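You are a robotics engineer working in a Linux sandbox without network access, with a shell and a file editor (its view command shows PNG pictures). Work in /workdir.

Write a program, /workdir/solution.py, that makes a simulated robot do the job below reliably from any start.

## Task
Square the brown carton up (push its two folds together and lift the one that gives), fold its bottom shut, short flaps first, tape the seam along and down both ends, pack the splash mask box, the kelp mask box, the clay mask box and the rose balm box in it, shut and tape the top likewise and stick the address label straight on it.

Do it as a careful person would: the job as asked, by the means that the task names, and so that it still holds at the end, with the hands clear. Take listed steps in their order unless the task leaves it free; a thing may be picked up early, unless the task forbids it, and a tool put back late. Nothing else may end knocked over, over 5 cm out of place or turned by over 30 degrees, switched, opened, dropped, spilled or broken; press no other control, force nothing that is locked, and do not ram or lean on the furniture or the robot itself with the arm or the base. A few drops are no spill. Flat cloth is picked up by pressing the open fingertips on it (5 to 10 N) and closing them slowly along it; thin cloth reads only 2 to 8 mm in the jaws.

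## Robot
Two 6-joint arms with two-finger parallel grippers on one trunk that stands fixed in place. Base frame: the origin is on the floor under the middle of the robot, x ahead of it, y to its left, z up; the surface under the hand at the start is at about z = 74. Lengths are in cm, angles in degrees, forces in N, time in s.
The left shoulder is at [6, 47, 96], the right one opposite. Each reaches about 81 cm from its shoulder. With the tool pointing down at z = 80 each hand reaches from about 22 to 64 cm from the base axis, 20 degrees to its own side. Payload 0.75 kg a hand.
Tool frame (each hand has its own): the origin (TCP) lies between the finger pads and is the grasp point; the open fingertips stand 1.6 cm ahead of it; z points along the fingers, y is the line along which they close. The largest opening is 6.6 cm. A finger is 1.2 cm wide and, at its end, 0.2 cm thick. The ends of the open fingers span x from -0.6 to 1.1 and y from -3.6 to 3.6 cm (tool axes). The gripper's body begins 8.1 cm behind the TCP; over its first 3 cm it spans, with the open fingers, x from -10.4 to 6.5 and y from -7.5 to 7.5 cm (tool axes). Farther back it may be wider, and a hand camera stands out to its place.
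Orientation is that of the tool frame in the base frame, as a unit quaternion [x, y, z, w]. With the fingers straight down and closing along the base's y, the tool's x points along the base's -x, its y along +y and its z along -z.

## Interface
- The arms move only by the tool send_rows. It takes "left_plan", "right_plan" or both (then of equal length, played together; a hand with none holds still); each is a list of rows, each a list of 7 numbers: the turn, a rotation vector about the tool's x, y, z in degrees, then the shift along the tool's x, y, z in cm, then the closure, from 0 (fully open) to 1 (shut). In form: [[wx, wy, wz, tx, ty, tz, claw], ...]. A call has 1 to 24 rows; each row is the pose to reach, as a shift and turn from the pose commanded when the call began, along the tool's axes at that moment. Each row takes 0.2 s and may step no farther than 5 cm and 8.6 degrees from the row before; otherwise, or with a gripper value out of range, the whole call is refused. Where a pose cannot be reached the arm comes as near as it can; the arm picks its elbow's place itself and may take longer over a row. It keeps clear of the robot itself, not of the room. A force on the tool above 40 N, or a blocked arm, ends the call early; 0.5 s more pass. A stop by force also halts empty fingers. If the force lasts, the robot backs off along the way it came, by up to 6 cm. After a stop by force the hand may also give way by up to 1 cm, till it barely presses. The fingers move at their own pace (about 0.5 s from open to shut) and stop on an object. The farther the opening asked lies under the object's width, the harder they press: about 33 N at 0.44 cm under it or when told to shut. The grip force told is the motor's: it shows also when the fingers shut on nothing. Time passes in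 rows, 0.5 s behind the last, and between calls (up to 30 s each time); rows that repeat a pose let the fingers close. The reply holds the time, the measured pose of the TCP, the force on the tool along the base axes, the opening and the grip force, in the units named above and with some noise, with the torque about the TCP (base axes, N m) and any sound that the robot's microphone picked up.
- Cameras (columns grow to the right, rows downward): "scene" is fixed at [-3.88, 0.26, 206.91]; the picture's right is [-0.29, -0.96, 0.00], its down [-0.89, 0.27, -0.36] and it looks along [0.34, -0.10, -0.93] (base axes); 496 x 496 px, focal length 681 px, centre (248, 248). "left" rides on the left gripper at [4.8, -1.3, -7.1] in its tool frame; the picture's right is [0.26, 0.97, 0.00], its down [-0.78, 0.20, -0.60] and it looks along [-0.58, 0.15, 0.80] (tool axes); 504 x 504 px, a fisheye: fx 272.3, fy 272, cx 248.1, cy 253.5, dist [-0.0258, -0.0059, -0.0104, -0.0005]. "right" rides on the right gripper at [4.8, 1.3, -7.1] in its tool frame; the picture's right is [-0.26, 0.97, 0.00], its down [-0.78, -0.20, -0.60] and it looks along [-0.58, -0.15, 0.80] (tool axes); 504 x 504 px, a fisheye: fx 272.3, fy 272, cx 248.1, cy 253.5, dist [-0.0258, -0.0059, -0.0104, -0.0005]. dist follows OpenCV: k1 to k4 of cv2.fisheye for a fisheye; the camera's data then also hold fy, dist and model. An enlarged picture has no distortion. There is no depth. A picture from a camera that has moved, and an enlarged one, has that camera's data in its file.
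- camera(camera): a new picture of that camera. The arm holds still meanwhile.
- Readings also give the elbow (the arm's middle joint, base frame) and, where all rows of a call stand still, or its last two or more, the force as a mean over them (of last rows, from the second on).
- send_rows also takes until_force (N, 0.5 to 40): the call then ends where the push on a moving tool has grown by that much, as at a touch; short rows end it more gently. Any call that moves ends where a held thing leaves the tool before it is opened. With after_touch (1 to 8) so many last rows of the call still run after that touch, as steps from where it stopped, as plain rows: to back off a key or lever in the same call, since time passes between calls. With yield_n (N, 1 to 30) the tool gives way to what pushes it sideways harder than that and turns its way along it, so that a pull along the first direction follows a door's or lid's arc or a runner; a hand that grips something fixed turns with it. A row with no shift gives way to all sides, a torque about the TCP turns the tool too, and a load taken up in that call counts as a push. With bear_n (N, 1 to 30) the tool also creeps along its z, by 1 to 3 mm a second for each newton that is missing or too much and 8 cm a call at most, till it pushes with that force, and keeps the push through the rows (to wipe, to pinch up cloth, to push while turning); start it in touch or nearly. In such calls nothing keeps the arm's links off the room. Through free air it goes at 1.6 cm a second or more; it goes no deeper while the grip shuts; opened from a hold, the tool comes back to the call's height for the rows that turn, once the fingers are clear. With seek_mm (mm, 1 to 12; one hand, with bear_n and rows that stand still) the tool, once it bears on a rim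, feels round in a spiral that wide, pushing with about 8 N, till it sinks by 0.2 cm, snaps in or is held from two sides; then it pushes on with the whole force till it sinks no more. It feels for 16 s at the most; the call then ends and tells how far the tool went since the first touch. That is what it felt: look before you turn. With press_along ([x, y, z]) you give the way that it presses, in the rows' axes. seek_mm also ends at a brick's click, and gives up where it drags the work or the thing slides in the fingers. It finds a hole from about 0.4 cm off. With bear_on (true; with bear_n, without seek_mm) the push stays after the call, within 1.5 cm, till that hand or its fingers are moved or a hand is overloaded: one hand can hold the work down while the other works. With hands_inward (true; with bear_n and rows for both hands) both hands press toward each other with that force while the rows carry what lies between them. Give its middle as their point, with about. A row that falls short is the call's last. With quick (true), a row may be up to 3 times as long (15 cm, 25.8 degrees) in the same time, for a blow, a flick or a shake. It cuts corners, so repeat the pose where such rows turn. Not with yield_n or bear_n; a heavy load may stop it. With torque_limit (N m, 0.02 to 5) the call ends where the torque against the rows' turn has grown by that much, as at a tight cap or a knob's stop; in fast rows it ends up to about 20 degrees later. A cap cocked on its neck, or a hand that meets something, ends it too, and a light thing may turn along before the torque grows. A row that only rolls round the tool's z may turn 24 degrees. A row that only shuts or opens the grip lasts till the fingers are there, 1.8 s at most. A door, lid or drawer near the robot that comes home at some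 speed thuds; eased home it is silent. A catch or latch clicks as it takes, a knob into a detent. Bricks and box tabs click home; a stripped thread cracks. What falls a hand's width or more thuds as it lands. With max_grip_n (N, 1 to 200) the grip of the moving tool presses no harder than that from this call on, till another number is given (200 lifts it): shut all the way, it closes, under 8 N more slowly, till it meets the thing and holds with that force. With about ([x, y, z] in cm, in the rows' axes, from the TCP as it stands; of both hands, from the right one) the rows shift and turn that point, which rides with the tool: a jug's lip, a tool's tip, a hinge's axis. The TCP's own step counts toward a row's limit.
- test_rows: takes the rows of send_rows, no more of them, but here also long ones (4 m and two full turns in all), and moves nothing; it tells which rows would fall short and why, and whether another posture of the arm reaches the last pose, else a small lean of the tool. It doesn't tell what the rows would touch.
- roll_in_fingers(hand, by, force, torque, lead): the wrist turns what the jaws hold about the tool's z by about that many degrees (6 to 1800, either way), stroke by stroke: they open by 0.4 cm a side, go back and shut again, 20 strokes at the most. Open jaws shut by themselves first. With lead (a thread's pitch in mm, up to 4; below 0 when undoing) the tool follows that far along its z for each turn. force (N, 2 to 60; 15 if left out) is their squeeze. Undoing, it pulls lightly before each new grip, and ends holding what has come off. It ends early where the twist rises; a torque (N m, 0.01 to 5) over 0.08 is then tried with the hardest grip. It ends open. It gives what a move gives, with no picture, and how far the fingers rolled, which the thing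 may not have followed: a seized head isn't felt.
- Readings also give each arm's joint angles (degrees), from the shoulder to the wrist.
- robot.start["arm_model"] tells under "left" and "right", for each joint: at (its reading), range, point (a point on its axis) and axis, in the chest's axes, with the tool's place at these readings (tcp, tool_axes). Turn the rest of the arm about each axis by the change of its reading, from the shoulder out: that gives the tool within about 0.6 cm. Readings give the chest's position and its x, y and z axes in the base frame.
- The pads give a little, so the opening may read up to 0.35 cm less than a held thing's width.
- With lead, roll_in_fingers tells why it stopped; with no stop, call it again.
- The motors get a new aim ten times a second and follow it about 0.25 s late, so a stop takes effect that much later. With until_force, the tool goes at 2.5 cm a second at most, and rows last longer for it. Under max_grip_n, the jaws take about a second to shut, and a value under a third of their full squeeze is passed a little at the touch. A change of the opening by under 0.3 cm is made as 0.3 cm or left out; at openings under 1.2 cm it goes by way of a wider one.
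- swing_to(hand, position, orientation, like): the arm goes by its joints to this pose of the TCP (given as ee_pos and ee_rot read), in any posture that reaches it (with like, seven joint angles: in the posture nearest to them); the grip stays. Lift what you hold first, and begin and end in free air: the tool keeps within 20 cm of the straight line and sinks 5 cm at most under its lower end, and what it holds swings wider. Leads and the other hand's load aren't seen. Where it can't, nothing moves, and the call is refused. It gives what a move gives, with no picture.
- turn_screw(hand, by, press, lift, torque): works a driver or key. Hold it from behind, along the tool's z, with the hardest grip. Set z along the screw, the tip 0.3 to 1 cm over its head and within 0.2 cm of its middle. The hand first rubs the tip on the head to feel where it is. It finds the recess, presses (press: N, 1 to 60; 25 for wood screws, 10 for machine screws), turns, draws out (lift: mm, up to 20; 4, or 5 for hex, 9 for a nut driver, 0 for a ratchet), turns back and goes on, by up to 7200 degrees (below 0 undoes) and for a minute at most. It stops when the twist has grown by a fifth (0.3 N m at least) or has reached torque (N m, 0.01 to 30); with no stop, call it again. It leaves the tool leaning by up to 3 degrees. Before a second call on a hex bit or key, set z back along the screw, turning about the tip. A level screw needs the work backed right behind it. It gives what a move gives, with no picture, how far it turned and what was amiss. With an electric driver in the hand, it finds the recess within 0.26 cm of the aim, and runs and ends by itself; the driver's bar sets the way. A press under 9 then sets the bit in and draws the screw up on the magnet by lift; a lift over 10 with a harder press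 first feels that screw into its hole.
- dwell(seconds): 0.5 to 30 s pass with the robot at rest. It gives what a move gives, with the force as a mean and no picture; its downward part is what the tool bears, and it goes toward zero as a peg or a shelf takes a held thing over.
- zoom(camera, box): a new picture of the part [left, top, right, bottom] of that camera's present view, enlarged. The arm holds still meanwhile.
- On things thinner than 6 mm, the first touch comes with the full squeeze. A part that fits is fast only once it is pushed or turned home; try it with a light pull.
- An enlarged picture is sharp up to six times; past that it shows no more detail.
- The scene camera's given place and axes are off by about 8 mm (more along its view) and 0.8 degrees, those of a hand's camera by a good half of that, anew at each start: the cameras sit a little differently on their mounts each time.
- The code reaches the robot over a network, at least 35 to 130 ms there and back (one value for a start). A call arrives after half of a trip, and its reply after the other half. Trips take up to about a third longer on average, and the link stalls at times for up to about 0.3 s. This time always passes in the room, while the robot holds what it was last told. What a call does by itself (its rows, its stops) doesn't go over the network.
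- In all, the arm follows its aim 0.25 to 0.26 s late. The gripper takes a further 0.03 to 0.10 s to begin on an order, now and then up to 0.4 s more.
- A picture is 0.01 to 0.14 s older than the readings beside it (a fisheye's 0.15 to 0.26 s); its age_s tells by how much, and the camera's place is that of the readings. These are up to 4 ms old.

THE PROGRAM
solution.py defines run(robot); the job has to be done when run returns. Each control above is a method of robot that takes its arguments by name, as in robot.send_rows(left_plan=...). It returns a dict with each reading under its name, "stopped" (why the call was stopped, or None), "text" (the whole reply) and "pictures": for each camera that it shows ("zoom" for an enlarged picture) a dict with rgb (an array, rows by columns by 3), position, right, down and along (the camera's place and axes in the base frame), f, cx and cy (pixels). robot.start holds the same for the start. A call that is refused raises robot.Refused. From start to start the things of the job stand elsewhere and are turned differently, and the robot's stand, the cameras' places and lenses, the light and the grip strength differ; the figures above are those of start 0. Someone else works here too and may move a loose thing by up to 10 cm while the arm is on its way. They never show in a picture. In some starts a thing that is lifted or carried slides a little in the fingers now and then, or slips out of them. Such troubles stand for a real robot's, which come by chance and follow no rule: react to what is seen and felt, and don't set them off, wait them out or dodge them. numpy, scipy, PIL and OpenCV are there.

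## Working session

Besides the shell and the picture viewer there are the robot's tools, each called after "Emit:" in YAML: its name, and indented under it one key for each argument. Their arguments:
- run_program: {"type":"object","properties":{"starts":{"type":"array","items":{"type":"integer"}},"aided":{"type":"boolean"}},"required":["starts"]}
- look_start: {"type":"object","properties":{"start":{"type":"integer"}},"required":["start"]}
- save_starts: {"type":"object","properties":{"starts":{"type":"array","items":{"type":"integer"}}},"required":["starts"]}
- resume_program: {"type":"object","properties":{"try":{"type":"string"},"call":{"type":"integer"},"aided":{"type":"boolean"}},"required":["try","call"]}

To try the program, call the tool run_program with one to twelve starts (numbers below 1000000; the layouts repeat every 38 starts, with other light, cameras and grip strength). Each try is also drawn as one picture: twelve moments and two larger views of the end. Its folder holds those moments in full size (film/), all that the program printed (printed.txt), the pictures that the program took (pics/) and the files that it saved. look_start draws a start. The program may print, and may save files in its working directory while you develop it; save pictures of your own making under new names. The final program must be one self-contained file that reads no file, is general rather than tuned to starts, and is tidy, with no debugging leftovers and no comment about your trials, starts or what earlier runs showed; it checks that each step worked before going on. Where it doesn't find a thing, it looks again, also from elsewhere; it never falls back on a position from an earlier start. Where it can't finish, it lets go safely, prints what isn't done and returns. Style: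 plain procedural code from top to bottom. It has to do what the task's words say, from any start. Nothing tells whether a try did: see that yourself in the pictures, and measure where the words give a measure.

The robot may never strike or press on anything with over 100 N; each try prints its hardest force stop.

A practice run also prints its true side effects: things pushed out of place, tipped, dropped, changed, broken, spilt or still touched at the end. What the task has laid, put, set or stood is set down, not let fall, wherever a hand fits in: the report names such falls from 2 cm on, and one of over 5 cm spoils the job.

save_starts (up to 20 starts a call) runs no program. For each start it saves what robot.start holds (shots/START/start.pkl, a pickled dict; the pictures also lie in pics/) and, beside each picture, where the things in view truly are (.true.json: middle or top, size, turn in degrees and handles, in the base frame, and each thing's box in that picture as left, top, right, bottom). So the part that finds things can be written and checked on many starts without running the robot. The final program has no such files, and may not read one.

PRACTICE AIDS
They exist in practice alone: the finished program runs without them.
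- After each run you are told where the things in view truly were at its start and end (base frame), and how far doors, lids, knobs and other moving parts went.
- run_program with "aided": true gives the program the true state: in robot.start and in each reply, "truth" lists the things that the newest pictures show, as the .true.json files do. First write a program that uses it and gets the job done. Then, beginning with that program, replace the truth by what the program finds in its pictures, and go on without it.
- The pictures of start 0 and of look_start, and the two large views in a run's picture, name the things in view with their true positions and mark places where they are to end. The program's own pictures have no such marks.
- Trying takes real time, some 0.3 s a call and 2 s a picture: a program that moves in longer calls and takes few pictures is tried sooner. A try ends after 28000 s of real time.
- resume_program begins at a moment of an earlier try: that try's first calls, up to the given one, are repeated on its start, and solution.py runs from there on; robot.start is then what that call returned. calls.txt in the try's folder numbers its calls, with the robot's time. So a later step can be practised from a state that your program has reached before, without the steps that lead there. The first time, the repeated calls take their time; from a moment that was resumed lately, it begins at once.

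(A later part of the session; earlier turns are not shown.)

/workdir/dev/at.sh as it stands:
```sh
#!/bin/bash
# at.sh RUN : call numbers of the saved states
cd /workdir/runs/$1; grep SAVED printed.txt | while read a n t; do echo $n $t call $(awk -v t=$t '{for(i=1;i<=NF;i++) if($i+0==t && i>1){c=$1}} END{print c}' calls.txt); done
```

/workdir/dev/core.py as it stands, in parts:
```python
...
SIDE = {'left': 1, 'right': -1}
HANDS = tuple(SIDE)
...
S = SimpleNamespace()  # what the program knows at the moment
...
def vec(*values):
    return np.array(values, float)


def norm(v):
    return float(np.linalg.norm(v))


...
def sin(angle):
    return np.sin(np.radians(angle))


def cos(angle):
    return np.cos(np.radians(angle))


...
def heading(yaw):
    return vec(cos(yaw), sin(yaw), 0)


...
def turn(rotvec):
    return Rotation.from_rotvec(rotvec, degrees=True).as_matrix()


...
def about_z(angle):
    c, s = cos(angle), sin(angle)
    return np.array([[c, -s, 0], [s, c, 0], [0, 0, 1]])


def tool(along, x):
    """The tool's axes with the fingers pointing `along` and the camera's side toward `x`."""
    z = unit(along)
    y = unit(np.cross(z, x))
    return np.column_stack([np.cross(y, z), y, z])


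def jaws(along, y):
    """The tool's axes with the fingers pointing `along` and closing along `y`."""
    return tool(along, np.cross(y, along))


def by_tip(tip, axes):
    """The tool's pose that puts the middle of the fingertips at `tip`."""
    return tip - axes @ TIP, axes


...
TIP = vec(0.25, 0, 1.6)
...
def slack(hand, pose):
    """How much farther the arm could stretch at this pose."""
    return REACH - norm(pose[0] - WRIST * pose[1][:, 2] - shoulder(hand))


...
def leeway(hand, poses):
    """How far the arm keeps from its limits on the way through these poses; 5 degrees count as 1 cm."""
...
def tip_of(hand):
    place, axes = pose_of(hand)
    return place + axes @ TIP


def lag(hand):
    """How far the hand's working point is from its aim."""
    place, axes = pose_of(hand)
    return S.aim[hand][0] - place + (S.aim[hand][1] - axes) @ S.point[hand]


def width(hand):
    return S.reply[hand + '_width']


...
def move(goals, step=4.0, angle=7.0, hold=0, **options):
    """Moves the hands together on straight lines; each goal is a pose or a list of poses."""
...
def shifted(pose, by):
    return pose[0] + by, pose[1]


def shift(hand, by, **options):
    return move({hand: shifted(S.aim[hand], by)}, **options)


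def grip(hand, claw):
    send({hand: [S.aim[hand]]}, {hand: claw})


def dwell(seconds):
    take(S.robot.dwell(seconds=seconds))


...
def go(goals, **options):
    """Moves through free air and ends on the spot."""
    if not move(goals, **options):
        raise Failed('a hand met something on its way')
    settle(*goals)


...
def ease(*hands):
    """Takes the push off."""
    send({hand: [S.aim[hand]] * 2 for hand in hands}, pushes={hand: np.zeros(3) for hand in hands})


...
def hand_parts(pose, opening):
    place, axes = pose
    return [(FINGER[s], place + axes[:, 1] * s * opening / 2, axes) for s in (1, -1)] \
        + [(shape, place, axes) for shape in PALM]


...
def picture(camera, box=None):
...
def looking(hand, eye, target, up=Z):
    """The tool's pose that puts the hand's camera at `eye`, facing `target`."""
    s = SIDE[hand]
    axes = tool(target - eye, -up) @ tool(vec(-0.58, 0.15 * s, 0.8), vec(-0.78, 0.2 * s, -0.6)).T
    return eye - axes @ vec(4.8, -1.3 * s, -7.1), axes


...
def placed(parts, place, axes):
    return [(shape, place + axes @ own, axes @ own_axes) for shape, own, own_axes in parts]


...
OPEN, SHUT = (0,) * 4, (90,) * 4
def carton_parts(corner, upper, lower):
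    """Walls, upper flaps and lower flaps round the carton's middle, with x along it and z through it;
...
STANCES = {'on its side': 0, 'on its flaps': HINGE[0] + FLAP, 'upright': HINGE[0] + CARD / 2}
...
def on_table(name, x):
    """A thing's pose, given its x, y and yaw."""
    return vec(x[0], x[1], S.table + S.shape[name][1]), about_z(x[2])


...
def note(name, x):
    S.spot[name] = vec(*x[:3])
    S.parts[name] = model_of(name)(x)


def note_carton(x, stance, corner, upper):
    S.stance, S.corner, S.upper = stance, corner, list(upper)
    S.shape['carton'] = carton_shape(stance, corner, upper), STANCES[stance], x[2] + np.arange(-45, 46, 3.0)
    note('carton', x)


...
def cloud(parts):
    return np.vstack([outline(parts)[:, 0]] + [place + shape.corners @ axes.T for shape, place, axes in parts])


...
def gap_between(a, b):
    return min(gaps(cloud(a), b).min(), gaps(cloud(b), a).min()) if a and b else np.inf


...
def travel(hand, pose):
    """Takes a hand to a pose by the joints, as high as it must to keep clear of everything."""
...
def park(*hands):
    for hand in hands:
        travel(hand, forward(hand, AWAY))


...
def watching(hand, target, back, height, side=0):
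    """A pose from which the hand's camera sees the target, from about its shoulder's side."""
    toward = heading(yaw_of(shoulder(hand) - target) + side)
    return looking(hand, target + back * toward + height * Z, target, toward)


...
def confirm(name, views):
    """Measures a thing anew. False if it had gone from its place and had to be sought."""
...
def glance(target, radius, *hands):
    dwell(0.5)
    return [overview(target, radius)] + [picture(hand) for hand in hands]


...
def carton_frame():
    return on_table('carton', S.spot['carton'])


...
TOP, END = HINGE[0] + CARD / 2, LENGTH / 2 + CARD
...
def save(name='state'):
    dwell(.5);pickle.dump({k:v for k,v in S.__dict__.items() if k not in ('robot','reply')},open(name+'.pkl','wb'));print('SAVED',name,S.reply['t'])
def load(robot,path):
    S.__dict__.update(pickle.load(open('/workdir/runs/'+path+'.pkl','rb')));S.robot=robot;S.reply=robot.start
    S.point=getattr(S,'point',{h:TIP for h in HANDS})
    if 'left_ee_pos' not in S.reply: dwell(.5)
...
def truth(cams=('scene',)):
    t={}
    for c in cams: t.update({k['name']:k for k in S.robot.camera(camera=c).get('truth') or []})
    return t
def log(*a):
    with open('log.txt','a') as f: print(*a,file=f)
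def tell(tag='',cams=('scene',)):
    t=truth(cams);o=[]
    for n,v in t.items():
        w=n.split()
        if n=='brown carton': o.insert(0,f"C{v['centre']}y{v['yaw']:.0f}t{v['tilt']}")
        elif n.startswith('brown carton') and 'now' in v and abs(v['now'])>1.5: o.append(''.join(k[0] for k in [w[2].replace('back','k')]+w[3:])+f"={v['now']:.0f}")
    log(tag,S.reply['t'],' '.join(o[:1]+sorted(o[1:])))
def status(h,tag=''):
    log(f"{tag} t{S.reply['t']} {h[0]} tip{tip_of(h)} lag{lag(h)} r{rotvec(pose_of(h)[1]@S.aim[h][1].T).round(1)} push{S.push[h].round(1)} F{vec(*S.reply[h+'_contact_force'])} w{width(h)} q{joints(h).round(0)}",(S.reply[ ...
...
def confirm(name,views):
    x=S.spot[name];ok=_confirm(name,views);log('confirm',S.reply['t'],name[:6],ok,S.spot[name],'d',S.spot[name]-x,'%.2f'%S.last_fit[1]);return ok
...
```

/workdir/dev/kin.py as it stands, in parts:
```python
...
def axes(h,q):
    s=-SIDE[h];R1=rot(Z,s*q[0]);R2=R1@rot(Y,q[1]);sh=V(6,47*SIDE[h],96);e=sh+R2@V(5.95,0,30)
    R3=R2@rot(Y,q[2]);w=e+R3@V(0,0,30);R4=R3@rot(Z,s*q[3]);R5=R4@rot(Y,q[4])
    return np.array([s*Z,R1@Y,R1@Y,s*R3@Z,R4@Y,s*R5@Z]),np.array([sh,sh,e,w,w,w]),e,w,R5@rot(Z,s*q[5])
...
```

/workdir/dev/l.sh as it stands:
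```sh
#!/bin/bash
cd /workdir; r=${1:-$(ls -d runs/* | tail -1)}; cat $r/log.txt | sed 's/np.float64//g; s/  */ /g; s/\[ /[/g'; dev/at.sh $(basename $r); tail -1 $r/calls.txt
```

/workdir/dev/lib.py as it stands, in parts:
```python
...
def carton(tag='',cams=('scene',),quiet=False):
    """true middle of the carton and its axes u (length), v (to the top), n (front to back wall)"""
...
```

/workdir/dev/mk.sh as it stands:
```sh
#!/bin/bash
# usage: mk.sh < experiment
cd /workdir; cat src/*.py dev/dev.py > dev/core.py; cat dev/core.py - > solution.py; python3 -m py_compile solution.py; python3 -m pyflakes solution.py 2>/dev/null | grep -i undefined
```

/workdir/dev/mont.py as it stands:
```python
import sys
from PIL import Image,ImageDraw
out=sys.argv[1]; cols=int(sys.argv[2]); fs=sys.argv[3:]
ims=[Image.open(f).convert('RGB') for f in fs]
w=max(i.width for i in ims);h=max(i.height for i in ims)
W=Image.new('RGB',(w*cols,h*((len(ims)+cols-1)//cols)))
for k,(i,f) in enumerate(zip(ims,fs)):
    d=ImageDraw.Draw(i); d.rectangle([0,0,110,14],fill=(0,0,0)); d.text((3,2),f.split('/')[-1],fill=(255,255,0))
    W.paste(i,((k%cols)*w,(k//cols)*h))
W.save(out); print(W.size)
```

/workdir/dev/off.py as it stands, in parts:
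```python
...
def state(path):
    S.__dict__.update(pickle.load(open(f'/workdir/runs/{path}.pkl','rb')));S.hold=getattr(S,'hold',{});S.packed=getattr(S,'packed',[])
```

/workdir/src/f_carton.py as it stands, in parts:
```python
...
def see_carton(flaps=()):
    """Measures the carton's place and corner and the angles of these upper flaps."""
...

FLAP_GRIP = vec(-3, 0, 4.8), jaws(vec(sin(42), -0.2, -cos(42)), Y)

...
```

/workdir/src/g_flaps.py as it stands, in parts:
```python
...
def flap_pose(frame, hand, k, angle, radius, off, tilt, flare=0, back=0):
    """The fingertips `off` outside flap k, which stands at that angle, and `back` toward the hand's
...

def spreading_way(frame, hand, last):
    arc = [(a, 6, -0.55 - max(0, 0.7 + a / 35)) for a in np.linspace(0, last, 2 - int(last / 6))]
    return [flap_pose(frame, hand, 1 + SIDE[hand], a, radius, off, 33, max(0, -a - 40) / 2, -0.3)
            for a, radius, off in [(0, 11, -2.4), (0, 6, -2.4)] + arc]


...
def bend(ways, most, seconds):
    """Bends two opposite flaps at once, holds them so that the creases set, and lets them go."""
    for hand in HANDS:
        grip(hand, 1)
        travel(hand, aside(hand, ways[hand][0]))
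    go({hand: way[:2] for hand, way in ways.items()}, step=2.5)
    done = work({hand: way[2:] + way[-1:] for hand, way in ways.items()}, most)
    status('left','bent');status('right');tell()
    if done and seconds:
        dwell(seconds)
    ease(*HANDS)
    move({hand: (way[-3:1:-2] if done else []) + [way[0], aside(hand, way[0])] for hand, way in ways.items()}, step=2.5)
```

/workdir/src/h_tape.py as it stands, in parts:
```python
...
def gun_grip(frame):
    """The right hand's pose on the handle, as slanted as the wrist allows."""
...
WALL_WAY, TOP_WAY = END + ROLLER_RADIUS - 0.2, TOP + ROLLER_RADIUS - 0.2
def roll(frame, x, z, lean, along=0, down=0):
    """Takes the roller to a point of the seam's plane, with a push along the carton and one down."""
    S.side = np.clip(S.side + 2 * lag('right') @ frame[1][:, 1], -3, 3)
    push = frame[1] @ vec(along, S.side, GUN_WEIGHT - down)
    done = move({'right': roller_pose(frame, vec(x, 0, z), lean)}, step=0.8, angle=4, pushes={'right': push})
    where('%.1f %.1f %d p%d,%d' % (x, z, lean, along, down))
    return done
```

```bash
cd /workdir; cat >> src/h_tape.py <<'E'


def return_gun():
    """Lays the gun back where it was; its head meets the table first."""
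    pose = gun_grip(on_table('gun', S.spot['gun']))
    travel('right', shifted(pose, 14 * Z))
    go({'right': shifted(pose, 8 * Z)})
    move({'right': pose}, step=1.2, hold=1, pushes={'right': 0 * Z})
    status('right','gun down')
    S.load['right'], S.point['right'] = [], TIP
    grip('right', 0)
    shift('right', 10 * Z, step=2.5)
    note('gun', S.spot['gun'])
    confirm('gun', glance(on_table('gun', S.spot['gun'])[0], 22, 'right'))
E
dev/mk.sh <<'E'
def run(robot):
    load(robot,'083_start24/edge');F=carton_frame();S.side=0
    roll(F,-11.3,TOP_WAY,44,-2,3);roll(F,-12.6,6.8,46,-1,0);roll(F,-13,5.2,48);roll(F,-WALL_WAY,5,48,4.5)
    for z in (3.5,2,.7): roll(F,-WALL_WAY,z,48,4.5,1)
    save('down')
    for l in (40,32,24): roll(F,-WALL_WAY,.7,l,3)
    roll(F,-WALL_WAY-3,1,24);roll(F,-WALL_WAY-7,2,24);roll(F,-WALL_WAY-7,12,24);tell()
    save('cut')
    ease('left');shift('left',8*Z);park('left')
    return_gun()
    note_carton(S.spot['carton'],'on its flaps',S.corner,SHUT)
    for h,s in (('left',-1),('right',1)):
        grip(h,0);t=F[0]+F[1]@vec(s*11,0,3)
        travel(h,looking(h,t+F[1]@vec(s*20,0,16),t,Z));dwell(.5);v=picture(h);cv2.imwrite(h+'.png',v.rgb[...,::-1])
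    save('end')
E
```

```text
(no output)
```

Emit:
resume_program:
  try: "083_start24"
  call: 467
  aided: true

```text
start 24: the program ran to its end; ended at 734 s after 81 calls; force stops 0; side effects: none; picture: runs/084_start24/film.png
truly, at the start (base frame, cm): brown carton middle [46.2, -3.3, 74.2], turned -90.0 degrees; splash mask box middle [47.6, 17.2, 76.3], turned 78.0 degrees; brown carton inside top [41.2, -3.3, 81.8], turned -90.0 degrees; kelp mask box middle [65.0, 14.0, 75.8], turned 129.0 degrees; clay mask box middle [46.6, 33.3, 76.3], turned -170.0 degrees; rose balm box middle [32.3, 23.3, 75.6], turned 86.0 degrees; address label middle [57.7, 27.8, 81.5], turned -90.0 degrees; brown carton front bottom flap middle [36.8, -3.3, 74.2], turned to 0.0 degrees (shut 90.0, open 0.0); brown carton back bottom flap middle [36.8, -18.2, 75.1], turned to 0.0 degrees (shut 90.0, open 0.0); brown carton left bottom flap middle [37.2, 0.3, 74.8], turned to 0.0 degrees (shut 90.0, open 0.0); brown carton back wall middle [46.2, -18.2, 75.1], turned to 178.0 degrees (shut 90.0, open 0.0); brown carton left wall middle [46.2, 0.3, 74.8], turned to 2.0 degrees (shut 90.0, open 0.0); label feeder middle [60.3, 27.7, 77.7], turned -90.0 degrees; small pink bowl middle [38.2, 51.7, 75.8], turned -90.0 degrees; brown carton front top flap middle [55.6, -3.3, 74.2], turned to 0.0 degrees (shut 90.0, open 0.0); brown carton left top flap middle [55.2, 0.3, 74.8], turned to 0.0 degrees (shut 90.0, open 0.0)
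truly, at the end (base frame, cm): brown carton middle [34.9, -14.3, 87.1], turned -46.0 degrees; splash mask box middle [37.9, 32.1, 76.3], turned 121.0 degrees; brown carton inside top [40.4, -8.9, 92.1], turned -46.0 degrees; kelp mask box middle [65.0, 14.0, 75.8], turned 129.0 degrees; clay mask box middle [46.6, 33.3, 76.3], turned -170.0 degrees; rose balm box middle [32.3, 23.3, 75.6], turned 86.0 degrees; address label middle [57.7, 27.8, 81.5], turned -90.0 degrees; brown carton right bottom flap middle [45.8, -14.3, 92.2], turned to 91.4 degrees (shut 90.0, open 0.0); brown carton right wall middle [48.4, -17.1, 87.1], turned to 87.4 degrees (shut 90.0, open 0.0); brown carton left wall middle [32.8, -1.1, 87.1], turned to 87.4 degrees (shut 90.0, open 0.0); brown carton left bottom flap middle [35.3, -4.0, 92.2], turned to 91.4 degrees (shut 90.0, open 0.0); brown carton front bottom flap middle [37.6, -11.6, 92.7], turned to 90.3 degrees (shut 90.0, open 0.0); brown carton back bottom flap middle [43.6, -6.7, 92.7], turned to 90.3 degrees (shut 90.0, open 0.0); brown carton right top flap middle [48.4, -17.1, 78.2], turned to 0.0 degrees (shut 90.0, open 0.0); brown carton left top flap middle [32.8, -1.1, 78.2], turned to -0.0 degrees (shut 90.0, open 0.0); brown carton back wall middle [46.3, -4.0, 87.1], turned to 92.6 degrees (shut 90.0, open 0.0)
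truly, parts that move: brown carton front bottom flap turns from 90 (shut) to 0 (open) degrees: 0 at the start, 0 to 90.4 on the way, 90.3 at the end; brown carton back bottom flap turns from 90 (shut) to 0 (open) degrees: 0 at the start, 0 to 90.4 on the way, 90.3 at the end; brown carton left bottom flap turns from 90 (shut) to 0 (open) degrees: 0 at the start, 0 to 91.4 on the way, 91.4 at the end; brown carton back wall turns from 90 (shut) to 0 (open) degrees: 178 at the start, 92.6 to 178 on the way, 92.6 at the end; brown carton left wall turns from 90 (shut) to 0 (open) degrees: 2 at the start, 2 to 87.4 on the way, 87.4 at the end; brown carton front top flap turns from 90 (shut) to 0 (open) degrees: 0 at the start, 0 to 1.1 on the way, 1.1 at the end; brown carton left top flap turns from 90 (shut) to 0 (open) degrees: 0 at the start, 0 to 0 on the way, -0 at the end; brown carton right bottom flap turns from 90 (shut) to 0 (open) degrees: 91.5 at the start, 91.4 to 91.5 on the way, 91.4 at the end
SAVED down 669.4
SAVED cut 683.8
SAVED end 734.2
```

```bash
cd /workdir; dev/l.sh; r=$(ls -d runs/* | tail -1); python3 dev/mont.py view/a.png 2 $r/left.png $r/right.png
```

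```text
-11.3 6.8 44 p-2,3 [-12.1 -0.7 6.5] L48 ax [0. 1.] mine [-11.9 -0.4 6.3] F [2. -3. -5.] w 2.2 
-12.6 6.8 46 p-1,0 [-12.2 -0.2 7.1] L50 ax [-1. 0.] mine [-12.2 -0.1 6.7] F [4. -3. -5.] w 2.2 
-13.0 5.2 48 p0,0 [-12.7 -0.1 5.3] L52 ax [-0. 0.] mine [-12.5 -0. 5. ] F [2. -2. -4.] w 2.2 
-12.4 5.0 48 p4,0 [-12.6 -0.2 4. ] L47 ax [-6. -1.] mine [-10.9 0.4 4.9] F [-7. 3. -4.] w 2.3 rip
-12.4 3.5 48 p4,1 [-12.5 -0.5 2.4] L47 ax [-7. -1.] mine [-10.8 0.3 3.4] F [-7. 4. -5.] w 2.3 rip
-12.4 2.0 48 p4,1 [-12.5 -0.8 0.8] L47 ax [-8. -1.] mine [-10.8 0.2 1.7] F [-9. 4. -3.] w 2.3 rip
-12.4 0.7 48 p4,1 [-12.6 -0.8 -0.6] L46 ax [-7. -1.] mine [-10.7 0.1 0.4] F [-7. 4. -4.] w 2.3 
 ! 670.9 {'heard': 'snap'}
-12.4 0.7 40 p3,0 [-12.8 -0.9 -0.2] L39 ax [-5. 1.] mine [-10.8 0. 0.5] F [-7. 4. -4.] w 2.3 snap
-12.4 0.7 32 p3,0 [-13.5 -0.9 0.3] L30 ax [-6. 1.] mine [-11.4 0. 0.7] F [-7. 5. -2.] w 2.3 
-12.4 0.7 24 p3,0 [-14.2 -0.8 0.8] L21 ax [-5. 1.] mine [-11.9 0. 0.9] F [-7. 3. 1.] w 2.3 
-15.4 1.0 24 p0,0 [-16.1 -0.1 0.4] L24 ax [-2. -1.] mine [-14.7 -0.6 0.5] F [2. -3. -4.] w 2.27 
-19.4 2.0 24 p0,0 [-20.2 -0. 1.3] L23 ax [-3. -1.] mine [-18.7 -0.3 1.3] F [4. -3. -6.] w 2.27 
-19.4 12.0 24 p0,0 [-19. -1.5 9.9] L23 ax [-2. -1.] mine [-17.6 -1.7 9.9] F [-3. 3. -3.] w 2.27 
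 682.2 C[34.9, -14.3, 87.1]y-46t90 fbf=90 kbf=90 kw=93 lbf=91 lw=87 rbf=91 rw=87
gun down t708.4 r tip[43.75 -47.33 74.44] lag[0.41 0.31 0.1 ] r[-0.3 0.4 -0. ] push[0. 0. 0.] F[-4. -0.2 10.8] w2.2 q[-2. 23. 127. 10. 16. 159.] 
confirm 712.0 gun True [51.19 -43.36 9.65] d [-0.3 -0.26 0.15] 0.72
down 669.4 call 496
cut 683.8 call 522
end 734.2 call 548
548 734.2 s dwell
(1008, 504)
```

View /workdir/view/a.png

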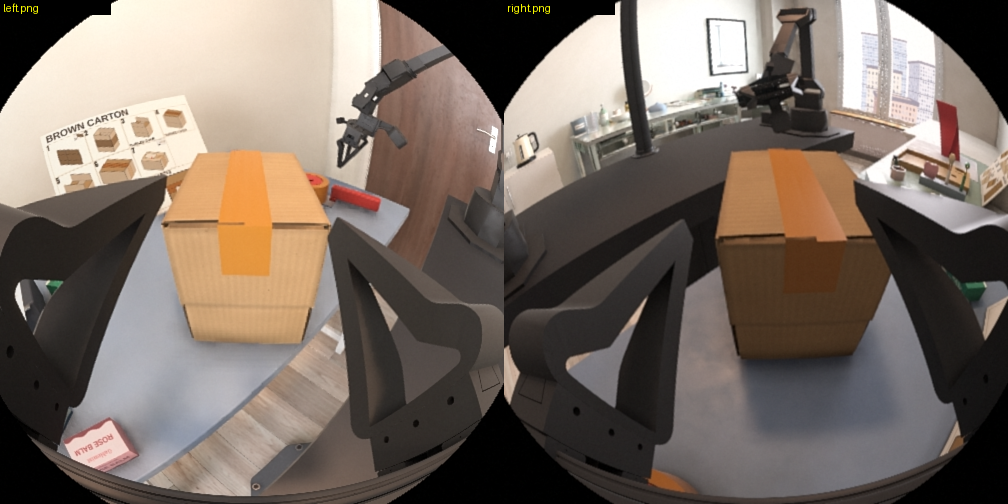

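```bash
cd /workdir
cat > /tmp/a.py <<'E'
exec(open('/workdir/dev/off.py').read())
state('084_start24/end')
def squeeze_poses(place,yaw,roll,tilt,out,L):
    level=about_z(yaw);axes=level@turn(roll*X);lean=tilt*cos(roll)
    right=by_tip(place+level@X*(END+out+0.85*abs(sin(lean))),axes@tool(vec(-cos(lean),0,-sin(lean)),Z))
    az,p,r=L
    left=by_tip(place-level@X*(END+out+.5),level@about_z(az)@tool(vec(cos(p),0,-sin(p)),-Z)@about_z(r))
    return left,right,(place+axes@Z*2.5,axes)
parts=carton_parts(90,SHUT,OPEN)
def way(W,mid,tilt,sg):
    a=vec(W[0],W[1],84.6);b=vec(W[0],W[1],82.2);m=vec(*mid[:2],96)
    return [(a,W[2],0,tilt),(a+4*Z,W[2],0,tilt)]+[(m,mid[2],sg*r,35) for r in range(0,181,15)]+[(b+4*Z,W[2],sg*180,tilt),(b,W[2],sg*180,tilt)]
Ws=[(35,-9,-46),(40,-9,-46),(45,-9,-46),(40,-9,-33),(45,-9,-33),(35,-9,-33),(45,-5,-46),(35,-5,-55)]
for sg in (1,-1):
  for tilt in (35,50,60):
    for mid in ((36,-4,-60),(38,-4,-75),(38,-4,-90)):
        print(sg,tilt,mid,np.round([leeway('right',[squeeze_poses(*w,0,(0,40,0))[1] for w in way(W,mid,tilt,sg)]) for W in Ws],1))
res=[]
for mid in ((36,-4,-60),(38,-4,-75)):
  for az in (-50,-40,-30,-20,0,20,30,40):
    for p in (15,25,35,45,55):
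        for r in range(-180,180,30):
            c=min(gap_between(hand_parts(P[0],0)[2:],placed(parts,*P[2])) for P in [squeeze_poses(vec(0,0,0),0,k,35,0,(az,p,r)) for k in range(0,181,30)])
            low=cloud(hand_parts(squeeze_poses(vec(0,0,82.2),0,0,35,0,(az,p,r))[0],0))[:,2].min()
            if c>0.8 and low>77: res.append((min(leeway('left',[squeeze_poses(*w,0,(az,p,r))[0] for w in way(W,mid,50,1)[:3]+way(W,mid,50,1)[-2:]]) for W in Ws),c,low,mid,az,p,r))
for r in sorted(res,reverse=True)[:14]: print(np.round(r[:3],1),r[3:])
E
time python3 /tmp/a.py
```

```text
1 35 (36, -4, -60) [ 3.3  1.9 -1.5 -2.4 -7.1  1.3 -2.7  3.3]
1 35 (38, -4, -75) [ 4.   1.9 -1.5 -2.4 -7.1  1.3 -2.7  5. ]
1 35 (38, -4, -90) [ 4.   1.9 -1.5 -2.4 -7.1  1.3 -2.7  5. ]
1 50 (36, -4, -60) [ 3.3  3.3 -0.4 -0.8 -5.4  3.3 -1.7  3.3]
1 50 (38, -4, -75) [ 5.4  3.5 -0.4 -0.8 -5.4  3.3 -1.7  5.9]
1 50 (38, -4, -90) [ 5.4  3.5 -0.4 -0.8 -5.4  3.3 -1.7  6.2]
1 60 (36, -4, -60) [ 3.3  3.3  0.5  0.4 -4.1  3.3 -1.1  3.3]
1 60 (38, -4, -75) [ 5.9  4.4  0.5  0.4 -4.1  4.3 -1.1  5.9]
1 60 (38, -4, -90) [ 6.2  4.4  0.5  0.4 -4.1  4.3 -1.1  6.2]
-1 35 (36, -4, -60) [-10 -10 -10 -10 -10 -10 -10 -10]
-1 35 (38, -4, -75) [-10 -10 -10 -10 -10 -10 -10 -10]
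-1 35 (38, -4, -90) [-10 -10 -10 -10 -10 -10 -10 -10]
-1 50 (36, -4, -60) [-10 -10 -10 -10 -10 -10 -10 -10]
-1 50 (38, -4, -75) [-10 -10 -10 -10 -10 -10 -10 -10]
-1 50 (38, -4, -90) [-10 -10 -10 -10 -10 -10 -10 -10]
-1 60 (36, -4, -60) [-10 -10 -10 -10 -10 -10 -10 -10]
-1 60 (38, -4, -75) [-10 -10 -10 -10 -10 -10 -10 -10]
-1 60 (38, -4, -90) [-10 -10 -10 -10 -10 -10 -10 -10]
[ 4.8  1.8 80.6] ((36, -4, -60), 30, 35, -120)
[ 4.8  1.5 81.2] ((36, -4, -60), 30, 35, 0)
[ 4.7  1.3 79.1] ((36, -4, -60), 30, 35, -150)
[ 4.7  0.9 81.1] ((36, -4, -60), 30, 35, 30)
[ 4.7  1.6 79. ] ((36, -4, -60), 30, 35, -180)
[ 4.7  1.  80.8] ((36, -4, -60), 30, 35, 60)
[ 4.7  1.2 79.1] ((36, -4, -60), 30, 35, 150)
[ 4.7  1.4 81.3] ((36, -4, -60), 30, 35, 90)
[ 4.7  1.2 80.6] ((36, -4, -60), 30, 35, 120)
[ 4.2  4.5 77.3] ((36, -4, -60), 20, 15, -90)
[ 4.2  2.3 79.3] ((36, -4, -60), 30, 25, -90)
[ 4.1  4.7 77.7] ((36, -4, -60), 20, 15, 30)
[ 4.1  2.6 80.2] ((36, -4, -60), 30, 25, 0)
[ 4.1  2.5 78.5] ((36, -4, -60), 30, 25, -120)
real	0m10.549s
user	0m10.271s
sys	0m0.160s
```

```bash
cd /workdir; cat > src/i_over.py <<'E'


# ---------------------------------------------------------------- turning the carton over

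SQUEEZE, OFF_MIDDLE = 8, 2.5


def squeeze_poses(place, yaw, roll, tilt, out=-0.4):
    """The hands on the carton's ends, about the point between them: the left one's shut fingertips are
    a pivot, the right one's open fingertips roll the carton."""
    level, lean = about_z(yaw), tilt * cos(roll)
    left = level @ about_z(30) @ tool(vec(cos(33), 0, -sin(33)), -Z)
    right = level @ turn(roll * X) @ tool(vec(-cos(lean), 0, -sin(lean)), Z)
    return {'left': by_tip(place - level[:, 0] * (END + out + 0.5), left),
            'right': by_tip(place + level[:, 0] * (END + out + 0.85 * abs(sin(lean))), right)}


def overturning_way(start, end):
    """The steps, as squeeze_poses takes them, from standing on its flaps to standing upright."""
    def handy(x, height, roll):
        steps = [(vec(*x[:2], S.table + height), x[2], roll, tilt) for tilt in (35, 42, 49, 55)]
        return next((step for step in steps if slack('right', squeeze_poses(*step, 2)['right']) > 1.5), steps[-1])

    first = handy(start, STANCES['on its flaps'] - OFF_MIDDLE, 0)
    last = handy(end, STANCES['upright'] + OFF_MIDDLE, 180)
    return [first, (first[0] + 10 * Z, *first[1:])] \
        + [(vec(37, -5, S.table + 23), -60, roll, 35) for roll in range(0, 181, 15)] \
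        + [(last[0] + 10 * Z, *last[1:]), (last[0] + 2 * Z, *last[1:]), last]


def turn_over(x):
    """Lifts the carton between the hands, rolls it over and stands it on its bottom."""
    way = overturning_way(S.spot['carton'], x)
    for hand in HANDS:
        grip(hand, float(hand == 'left'))
        travel(hand, shifted(squeeze_poses(*way[0], 2.5)[hand], 6 * Z))
    go(squeeze_poses(*way[0], 2.5))
    go(squeeze_poses(*way[0], 0.6), step=1)
    for a, b in zip(way[:1] + way, way):
        n = 1 + int(max(norm(b[0] - a[0]) / 5, abs(b[1] - a[1]) / 15))
        poses = [squeeze_poses(*(p + (q - p) * (k + 1) / n for p, q in zip(a, b))) for k in range(n)]
        if not move({hand: [pose[hand] for pose in poses] for hand in HANDS}, 1.5, 5, hold=3 * (a is b),
                    pushes={hand: SIDE[hand] * SQUEEZE * heading(b[1]) for hand in HANDS}):
            break
        if b[2] in (0,90,180): log(b[2],'span %.1f'%norm(tip_of('left') - tip_of('right')),lag('left'),lag('right'));tell()
    move({hand: shifted(S.aim[hand], -0.3 * Z) for hand in HANDS}, hold=1)
    move(squeeze_poses(*way[-1], 2.5), step=0.8, pushes={hand: 0 * Z for hand in HANDS})
    move({hand: shifted(S.aim[hand], 8 * Z) for hand in HANDS})
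    note_carton(x, 'upright', 90, OPEN)
    see_carton(flaps=range(4))
E
python3 - <<'E'
s=open('/workdir/src/f_carton.py').read()
s=s.replace("""    for hand in HANDS:
        travel(hand, watching(hand, middle, 30, 26))""","""    for hand in HANDS:
        travel(hand, watching(hand, middle, 30, 26))
        grip(hand, 0)""")
s=s.replace("jaws(vec(sin(42), -0.2, -cos(42)), Y)","jaws(vec(sin(42), 0, -cos(42)), Y)")
open('/workdir/src/f_carton.py','w').write(s)
s=open('/workdir/src/g_flaps.py').read()
s=s.replace("""def spreading_way(frame, hand, last):
    arc = [(a, 6, -0.55 - max(0, 0.7 + a / 35)) for a in np.linspace(0, last, 2 - int(last / 6))]
    return [flap_pose(frame, hand, 1 + SIDE[hand], a, radius, off, 33, max(0, -a - 40) / 2, -0.3)
""","""def spreading_way(frame, hand, last):
    arc = [(a, 6, -0.55 - max(0, 0.7 + a / 35)) for a in np.linspace(0, last, 2 - int(last / 6))]
    return [flap_pose(frame, hand, 1 + SIDE[hand], a, radius, off, 33, max(0, -a - 40) / 2, max(-0.3 + a / 12, -1.8))
""")
open('/workdir/src/g_flaps.py','w').write(s)
E
dev/mk.sh <<'E'
def run(robot):
    load(robot,'084_start24/end')
    see_carton()
    turn_over(vec(40,-9,-42));save('upright')
    F=carton_frame()
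    bend({h:spreading_way(F,h,-72) for h in HANDS},14,30)
    S.upper=[-40,0,-40,0];see_carton(flaps=range(4));save('spread')
E
```

```text
(no output)
```

Emit:
resume_program:
  try: "084_start24"
  call: 548
  aided: true

```text
start 24: the program crashed; ended at 855 s after 66 calls; force stops 2, the hardest at 43 N; side effects: none; picture: runs/085_start24/film.png
truly, at the start (base frame, cm): brown carton middle [46.2, -3.3, 74.2], turned -90.0 degrees; splash mask box middle [47.6, 17.2, 76.3], turned 78.0 degrees; brown carton inside top [41.2, -3.3, 81.8], turned -90.0 degrees; kelp mask box middle [65.0, 14.0, 75.8], turned 129.0 degrees; clay mask box middle [46.6, 33.3, 76.3], turned -170.0 degrees; rose balm box middle [32.3, 23.3, 75.6], turned 86.0 degrees; address label middle [57.7, 27.8, 81.5], turned -90.0 degrees; brown carton front bottom flap middle [36.8, -3.3, 74.2], turned to 0.0 degrees (shut 90.0, open 0.0); brown carton back bottom flap middle [36.8, -18.2, 75.1], turned to 0.0 degrees (shut 90.0, open 0.0); brown carton left bottom flap middle [37.2, 0.3, 74.8], turned to 0.0 degrees (shut 90.0, open 0.0); brown carton back wall middle [46.2, -18.2, 75.1], turned to 178.0 degrees (shut 90.0, open 0.0); brown carton left wall middle [46.2, 0.3, 74.8], turned to 2.0 degrees (shut 90.0, open 0.0); label feeder middle [60.3, 27.7, 77.7], turned -90.0 degrees; small pink bowl middle [38.2, 51.7, 75.8], turned -90.0 degrees; brown carton front top flap middle [55.6, -3.3, 74.2], turned to 0.0 degrees (shut 90.0, open 0.0); brown carton left top flap middle [55.2, 0.3, 74.8], turned to 0.0 degrees (shut 90.0, open 0.0)
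truly, at the end (base frame, cm): brown carton middle [40.9, -5.7, 89.5], turned -23.0 degrees; splash mask box middle [37.9, 32.1, 76.3], turned 121.0 degrees; brown carton inside top [42.8, -1.1, 81.9], turned -23.0 degrees; kelp mask box middle [65.0, 14.0, 75.8], turned 129.0 degrees; clay mask box middle [46.6, 33.3, 76.3], turned -170.0 degrees; rose balm box middle [32.3, 23.3, 75.6], turned 86.0 degrees; address label middle [57.7, 27.8, 81.5], turned -90.0 degrees; brown carton front top flap middle [37.2, -14.3, 88.9], turned to 8.9 degrees (shut 90.0, open 0.0); brown carton left bottom flap middle [36.4, 1.8, 82.0], turned to 90.0 degrees (shut 90.0, open 0.0); brown carton left wall middle [30.9, -1.5, 81.8], turned to 87.5 degrees (shut 90.0, open 0.0); brown carton front bottom flap middle [43.0, -0.6, 85.7], turned to 90.2 degrees (shut 90.0, open 0.0); brown carton left top flap middle [27.4, -9.8, 81.8], turned to -0.0 degrees (shut 90.0, open 0.0); brown carton back bottom flap middle [43.6, -0.8, 78.0], turned to 90.2 degrees (shut 90.0, open 0.0); brown carton right top flap middle [48.1, -18.5, 81.9], turned to -1.5 degrees (shut 90.0, open 0.0); brown carton back top flap middle [37.8, -14.6, 74.3], turned to 1.1 degrees (shut 90.0, open 0.0); brown carton back wall middle [41.5, -6.0, 74.2], turned to 92.5 degrees (shut 90.0, open 0.0)
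truly, parts that move: brown carton front bottom flap turns from 90 (shut) to 0 (open) degrees: 0 at the start, 0 to 90.3 on the way, 90.2 at the end; brown carton back bottom flap turns from 90 (shut) to 0 (open) degrees: 0 at the start, 0 to 90.3 on the way, 90.2 at the end; brown carton left bottom flap turns from 90 (shut) to 0 (open) degrees: 0 at the start, 0 to 91.4 on the way, 90 at the end; brown carton back wall turns from 90 (shut) to 0 (open) degrees: 178 at the start, 92.5 to 178 on the way, 92.5 at the end; brown carton left wall turns from 90 (shut) to 0 (open) degrees: 2 at the start, 2 to 87.5 on the way, 87.5 at the end; brown carton front top flap turns from 90 (shut) to 0 (open) degrees: 0 at the start, 0 to 20.3 on the way, 8.9 at the end; brown carton left top flap turns from 90 (shut) to 0 (open) degrees: 0 at the start, 0 to 0 on the way, -0 at the end; brown carton right bottom flap turns from 90 (shut) to 0 (open) degrees: 91.4 at the start, 90.1 to 91.4 on the way, 90.1 at the end
Traceback (most recent call last):
  File "solution.py", line 1640, in run
    turn_over(vec(40,-9,-42));save('upright')
    ~~~~~~~~~^^^^^^^^^^^^^^^^
  File "solution.py", line 1577, in turn_over
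    see_carton(flaps=range(4))
    ~~~~~~~~~~^^^^^^^^^^^^^^^^
  File "solution.py", line 1619, in see_carton
    _see(*a,**k);log('see',S.reply['t'],S.spot['carton'],'corner %.1f'%S.corner,np.round(S.upper),'%.2f'%S.last_fit[1]);tell('   true')
    ~~~~^^^^^^^^
  File "solution.py", line 1224, in see_carton
    raise Failed('the carton does not look as it should')
<run_path>.Failed: the carton does not look as it should
```

```bash
cd /workdir; dev/l.sh
```

```text
see 750.1 [40.35 -9.21 -46.31] corner 87.6 [90. 90. 90. 90.] 0.43
 true 750.1 C[34.9, -14.3, 87.1]y-46t90 fbf=90 kbf=90 kw=93 lbf=91 lw=87 rbf=91 rw=87
0 span 23.2 [0.4 0.23 -0.07] [-0.1 0.16 0.12]
 785.5 C[35.3, -14.1, 87.1]y-44t90 fbf=90 kbf=90 kw=93 lbf=91 lw=88 rbf=91 rw=87
0 span 19.1 [-0.64 0.04 -0.72] [2.09 -2.62 -0.12]
 788.1 C[40.8, -5.7, 89.5]y-23t180 fbf=90 kbf=90 lbf=90 lw=87 rbf=90 rw=87
0 span 20.1 [0.25 0.57 -0.85] [1.74 -1.87 -0.25]
 790.2 C[40.8, -5.7, 89.5]y-23t180 fbf=90 kbf=90 lbf=90 lw=87 rbf=90 rw=87
90 span 20.0 [0.25 0.45 -0.83] [1.69 -1.6 -0.06]
 799.0 C[40.8, -5.7, 89.5]y-23t180 fbf=90 ftf=2 kbf=90 lbf=90 lw=87 rbf=90 rw=87
180 span 20.4 [0.22 0.41 -0.86] [1.61 -1.71 -0.3 ]
 808.0 C[40.9, -5.7, 89.5]y-23t180 fbf=90 ftf=2 kbf=90 lbf=90 lw=87 rbf=90 rw=87
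180 span 19.8 [-0.8 0.07 -0.79] [1.61 -2.04 -0.24]
 810.0 C[40.9, -5.7, 89.5]y-23t180 fbf=90 ftf=2 kbf=90 lbf=90 lw=87 rbf=90 rw=87
180 span 18.2 [-1.48 1.85 -6.3 ] [0.9 -2.95 -5.49]
 812.0 C[40.9, -5.7, 89.5]y-23t180 fbf=90 ftf=19 kbf=90 kw=93 lbf=90 lw=88 rbf=90 rw=87
 ! 813.3 {'stopped': 'stopped in row 2 (right hand): the force on the tool passed its limit at 43 N (the readings are from after the stop); the commanded pose is now the measured 
 ! 817.2 {'stopped': 'stopped in row 12 (right hand): the force on the tool passed its limit at 40 N (the readings are from after the stop); the commanded pose is now the measured
614 855.1 s camera
```

```bash
cd /workdir; r=runs/085_start24; ls $r/film $r/pics | head -60; sed -n '560,590p' $r/calls.txt | tr '\n' ';'; python3 - <<'E'
import glob,cv2,numpy as np
f=sorted(glob.glob('/workdir/runs/085_start24/pics/*scene.png'));print(f)
E
```

```text
runs/085_start24/film:
00_657s.png
01_691s.png
02_730s.png
03_765s.png
04_786s.png
05_788s.png
06_799s.png
07_808s.png
08_810s.png
09_812s.png
10_855s.png
11_855s.png

runs/085_start24/pics:
614_zoom.json
614_zoom.png
615_left.json
615_left.png
616_right.json
616_right.png
617_scene.json
617_scene.png
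631_scene.json
631_scene.png
633_scene.json
633_scene.png
635_scene.json
635_scene.png
642_scene.json
642_scene.png
649_scene.json
649_scene.png
651_scene.json
651_scene.png
653_scene.json
653_scene.png
663_zoom.json
663_zoom.png
664_left.json
664_left.png
665_right.json
665_right.png
671_zoom.json
671_zoom.png
672_left.json
672_left.png
674_right.json
674_right.png
560 771.0 s send_rows;561 771.8 s send_rows;562 776.9 s send_rows;563 778.0 s send_rows;564 778.8 s send_rows;565 779.6 s send_rows;566 780.5 s send_rows;567 781.5 s send_rows;568 782.4 s send_rows;569 783.2 s send_rows;570 784.1 s send_rows;571 785.5 s send_rows;572 785.6 s camera;573 788.1 s send_rows;574 788.2 s camera;575 790.2 s send_rows;576 790.4 s camera;577 791.8 s send_rows;578 793.3 s send_rows;579 794.8 s send_rows;580 796.2 s send_rows;581 797.6 s send_rows;582 799.0 s send_rows;583 799.2 s camera;584 800.8 s send_rows;585 802.2 s send_rows;586 803.7 s send_rows;587 805.1 s send_rows;588 806.6 s send_rows;589 808.0 s send_rows;590 808.2 s camera;['/workdir/runs/085_start24/pics/617_scene.png', '/workdir/runs/085_start24/pics/631_scene.png', '/workdir/runs/085_start24/pics/633_scene.png', '/workdir/runs/085_start24/pics/635_scene.png', '/workdir/runs/085_start24/pics/642_scene.png', '/workdir/runs/085_start24/pics/649_scene.png', '/workdir/runs/085_start24/pics/651_scene.png', '/workdir/runs/085_start24/pics/653_scene.png']
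```

```bash
cd /workdir; python3 - <<'E'
import cv2,numpy as np
r='/workdir/runs/085_start24/pics/'
ims=[cv2.resize(cv2.imread(r+n+'_scene.png')[170:400,170:430],None,fx=2,fy=2,interpolation=cv2.INTER_CUBIC) for n in ('631','633')]
cv2.imwrite('/workdir/view/a.png',np.hstack(ims))
E
```

```text
(no output)
```

View /workdir/view/a.png

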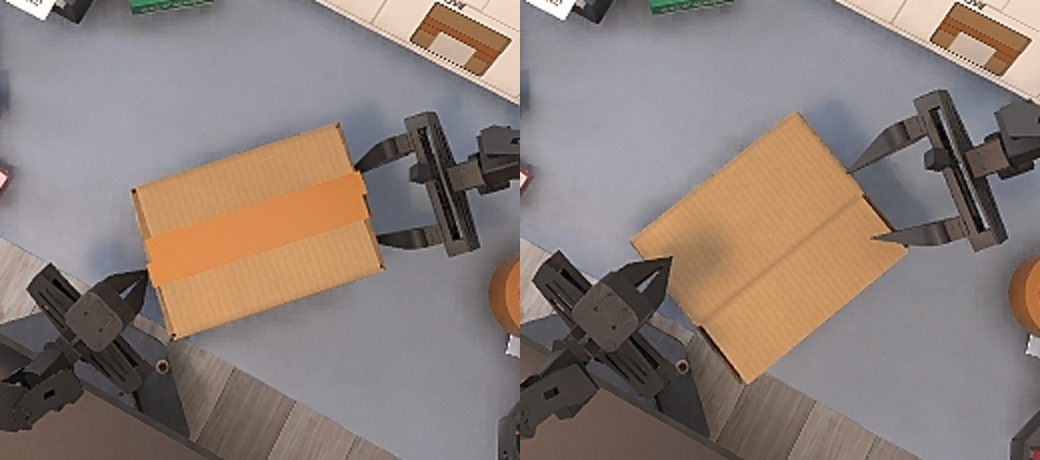

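```bash
cd /workdir; dev/mk.sh <<'E'
def run(robot):
    load(robot,'084_start24/end')
    way = overturning_way(S.spot['carton'], vec(40,-9,-42));w=way[0];F=carton_frame()
    for hand in HANDS:
        grip(hand, float(hand == 'left'))
        travel(hand, shifted(squeeze_poses(*way[0], 2.5)[hand], 6 * Z))
    go(squeeze_poses(*way[0], 2.5))
    go(squeeze_poses(*way[0], 0.6), step=1)
    save('near')
    for h in (0,0,.5,1,1.5,2,3,4):
        move(squeeze_poses(w[0]+h*Z,*w[1:]),.5,hold=1,pushes={hand: SIDE[hand] * 10 * heading(w[1]) for hand in HANDS})
        t=truth(('scene','right'));c=t['brown carton'];i=t.get('brown carton inside top',t.get('brown carton inside',c))
        log(h,c['centre'],c['yaw'],c['tilt'],i['centre'],*[(F[1].T@(tip_of(k)-F[0])).round(1) for k in HANDS],*[(F[1].T@vec(*S.reply[k+'_contact_force'])).round() for k in HANDS],width('right'))
E
```

```text
(no output)
```

Emit:
resume_program:
  try: "084_start24"
  call: 548
  aided: true

```text
start 24: the program crashed; ended at 755 s after 17 calls; force stops 0; side effects: order carton right is still touched; order carton left is still touched; picture: runs/086_start24/film.png
truly, at the start (base frame, cm): brown carton middle [46.2, -3.3, 74.2], turned -90.0 degrees; splash mask box middle [47.6, 17.2, 76.3], turned 78.0 degrees; brown carton inside top [41.2, -3.3, 81.8], turned -90.0 degrees; kelp mask box middle [65.0, 14.0, 75.8], turned 129.0 degrees; clay mask box middle [46.6, 33.3, 76.3], turned -170.0 degrees; rose balm box middle [32.3, 23.3, 75.6], turned 86.0 degrees; address label middle [57.7, 27.8, 81.5], turned -90.0 degrees; brown carton front bottom flap middle [36.8, -3.3, 74.2], turned to 0.0 degrees (shut 90.0, open 0.0); brown carton back bottom flap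 middle [36.8, -18.2, 75.1], turned to 0.0 degrees (shut 90.0, open 0.0); brown carton left bottom flap middle [37.2, 0.3, 74.8], turned to 0.0 degrees (shut 90.0, open 0.0); brown carton back wall middle [46.2, -18.2, 75.1], turned to 178.0 degrees (shut 90.0, open 0.0); brown carton left wall middle [46.2, 0.3, 74.8], turned to 2.0 degrees (shut 90.0, open 0.0); label feeder middle [60.3, 27.7, 77.7], turned -90.0 degrees; small pink bowl middle [38.2, 51.7, 75.8], turned -90.0 degrees; brown carton front top flap middle [55.6, -3.3, 74.2], turned to 0.0 degrees (shut 90.0, open 0.0); brown carton left top flap middle [55.2, 0.3, 74.8], turned to 0.0 degrees (shut 90.0, open 0.0)
truly, at the end (base frame, cm): brown carton middle [35.1, -14.3, 87.1], turned -44.0 degrees; splash mask box middle [37.9, 32.1, 76.3], turned 121.0 degrees; brown carton inside top [40.4, -8.7, 92.1], turned -44.0 degrees; kelp mask box middle [65.0, 14.0, 75.8], turned 129.0 degrees; clay mask box middle [46.6, 33.3, 76.3], turned -170.0 degrees; rose balm box middle [32.3, 23.3, 75.6], turned 86.0 degrees; address label middle [57.7, 27.8, 81.5], turned -90.0 degrees; brown carton left wall middle [32.6, -1.3, 87.1], turned to 87.5 degrees (shut 90.0, open 0.0); brown carton right wall middle [48.8, -16.7, 87.1], turned to 87.4 degrees (shut 90.0, open 0.0); brown carton left top flap middle [32.6, -1.3, 78.2], turned to -0.0 degrees (shut 90.0, open 0.0); brown carton right top flap middle [48.8, -16.7, 78.2], turned to 0.0 degrees (shut 90.0, open 0.0); brown carton left bottom flap middle [35.2, -4.0, 92.2], turned to 91.3 degrees (shut 90.0, open 0.0); brown carton right bottom flap middle [46.1, -13.9, 92.2], turned to 91.4 degrees (shut 90.0, open 0.0); brown carton front bottom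 flap middle [37.8, -11.5, 92.7], turned to 90.3 degrees (shut 90.0, open 0.0); brown carton back wall middle [46.2, -3.6, 87.1], turned to 92.6 degrees (shut 90.0, open 0.0); brown carton back bottom flap middle [43.6, -6.4, 92.7], turned to 90.3 degrees (shut 90.0, open 0.0)
truly, parts that move: brown carton front bottom flap turns from 90 (shut) to 0 (open) degrees: 0 at the start, 0 to 90.3 on the way, 90.3 at the end; brown carton back bottom flap turns from 90 (shut) to 0 (open) degrees: 0 at the start, 0 to 90.3 on the way, 90.3 at the end; brown carton left bottom flap turns from 90 (shut) to 0 (open) degrees: 0 at the start, 0 to 91.4 on the way, 91.3 at the end; brown carton back wall turns from 90 (shut) to 0 (open) degrees: 178 at the start, 92.6 to 178 on the way, 92.6 at the end; brown carton left wall turns from 90 (shut) to 0 (open) degrees: 2 at the start, 2 to 87.5 on the way, 87.5 at the end; brown carton front top flap turns from 90 (shut) to 0 (open) degrees: 0 at the start, 0 to 1.1 on the way, 1.1 at the end; brown carton left top flap turns from 90 (shut) to 0 (open) degrees: 0 at the start, 0 to 0 on the way, -0 at the end; brown carton right bottom flap turns from 90 (shut) to 0 (open) degrees: 91.4 at the start, 91.4 to 91.4 on the way, 91.4 at the end
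SAVED near 753.8
Traceback (most recent call last):
  File "solution.py", line 1649, in run
    log(h,c['centre'],c['yaw'],c['tilt'],i['centre'],*[(F[1].T@(tip_of(k)-F[0])).round(1) for k in HANDS],*[(F[1].T@vec(*S.reply[k+'_contact_force'])).round() for k in HANDS],width('right'))
                                         ~^^^^^^^^^^
KeyError: 'centre'
```

```bash
cd /workdir; dev/l.sh
```

```text
near 753.8 call 562
565 755.3 s cameracat: runs/086_start24/log.txt: No such file or directory
```

```bash
cd /workdir; dev/mk.sh <<'E'
def run(robot):
    load(robot,'086_start24/near')
    way = overturning_way(S.spot['carton'], vec(40,-9,-42));w=way[0];F=carton_frame()
    for h in (0,0,.5,1,1.5,2,3,4):
        move(squeeze_poses(w[0]+h*Z,*w[1:]),.5,hold=1,pushes={hand: SIDE[hand] * 10 * heading(w[1]) for hand in HANDS})
        t=truth(('scene','right'));c=t['brown carton'];i=t.get('brown carton inside top',{})
        log(h,c['centre'],c['yaw'],c['tilt'],i.get('centre'),*[(F[1].T@(tip_of(k)-F[0])).round(1) for k in HANDS],*[(F[1].T@vec(*S.reply[k+'_contact_force'])).round() for k in HANDS],width('right'))
E
```

```text
(no output)
```

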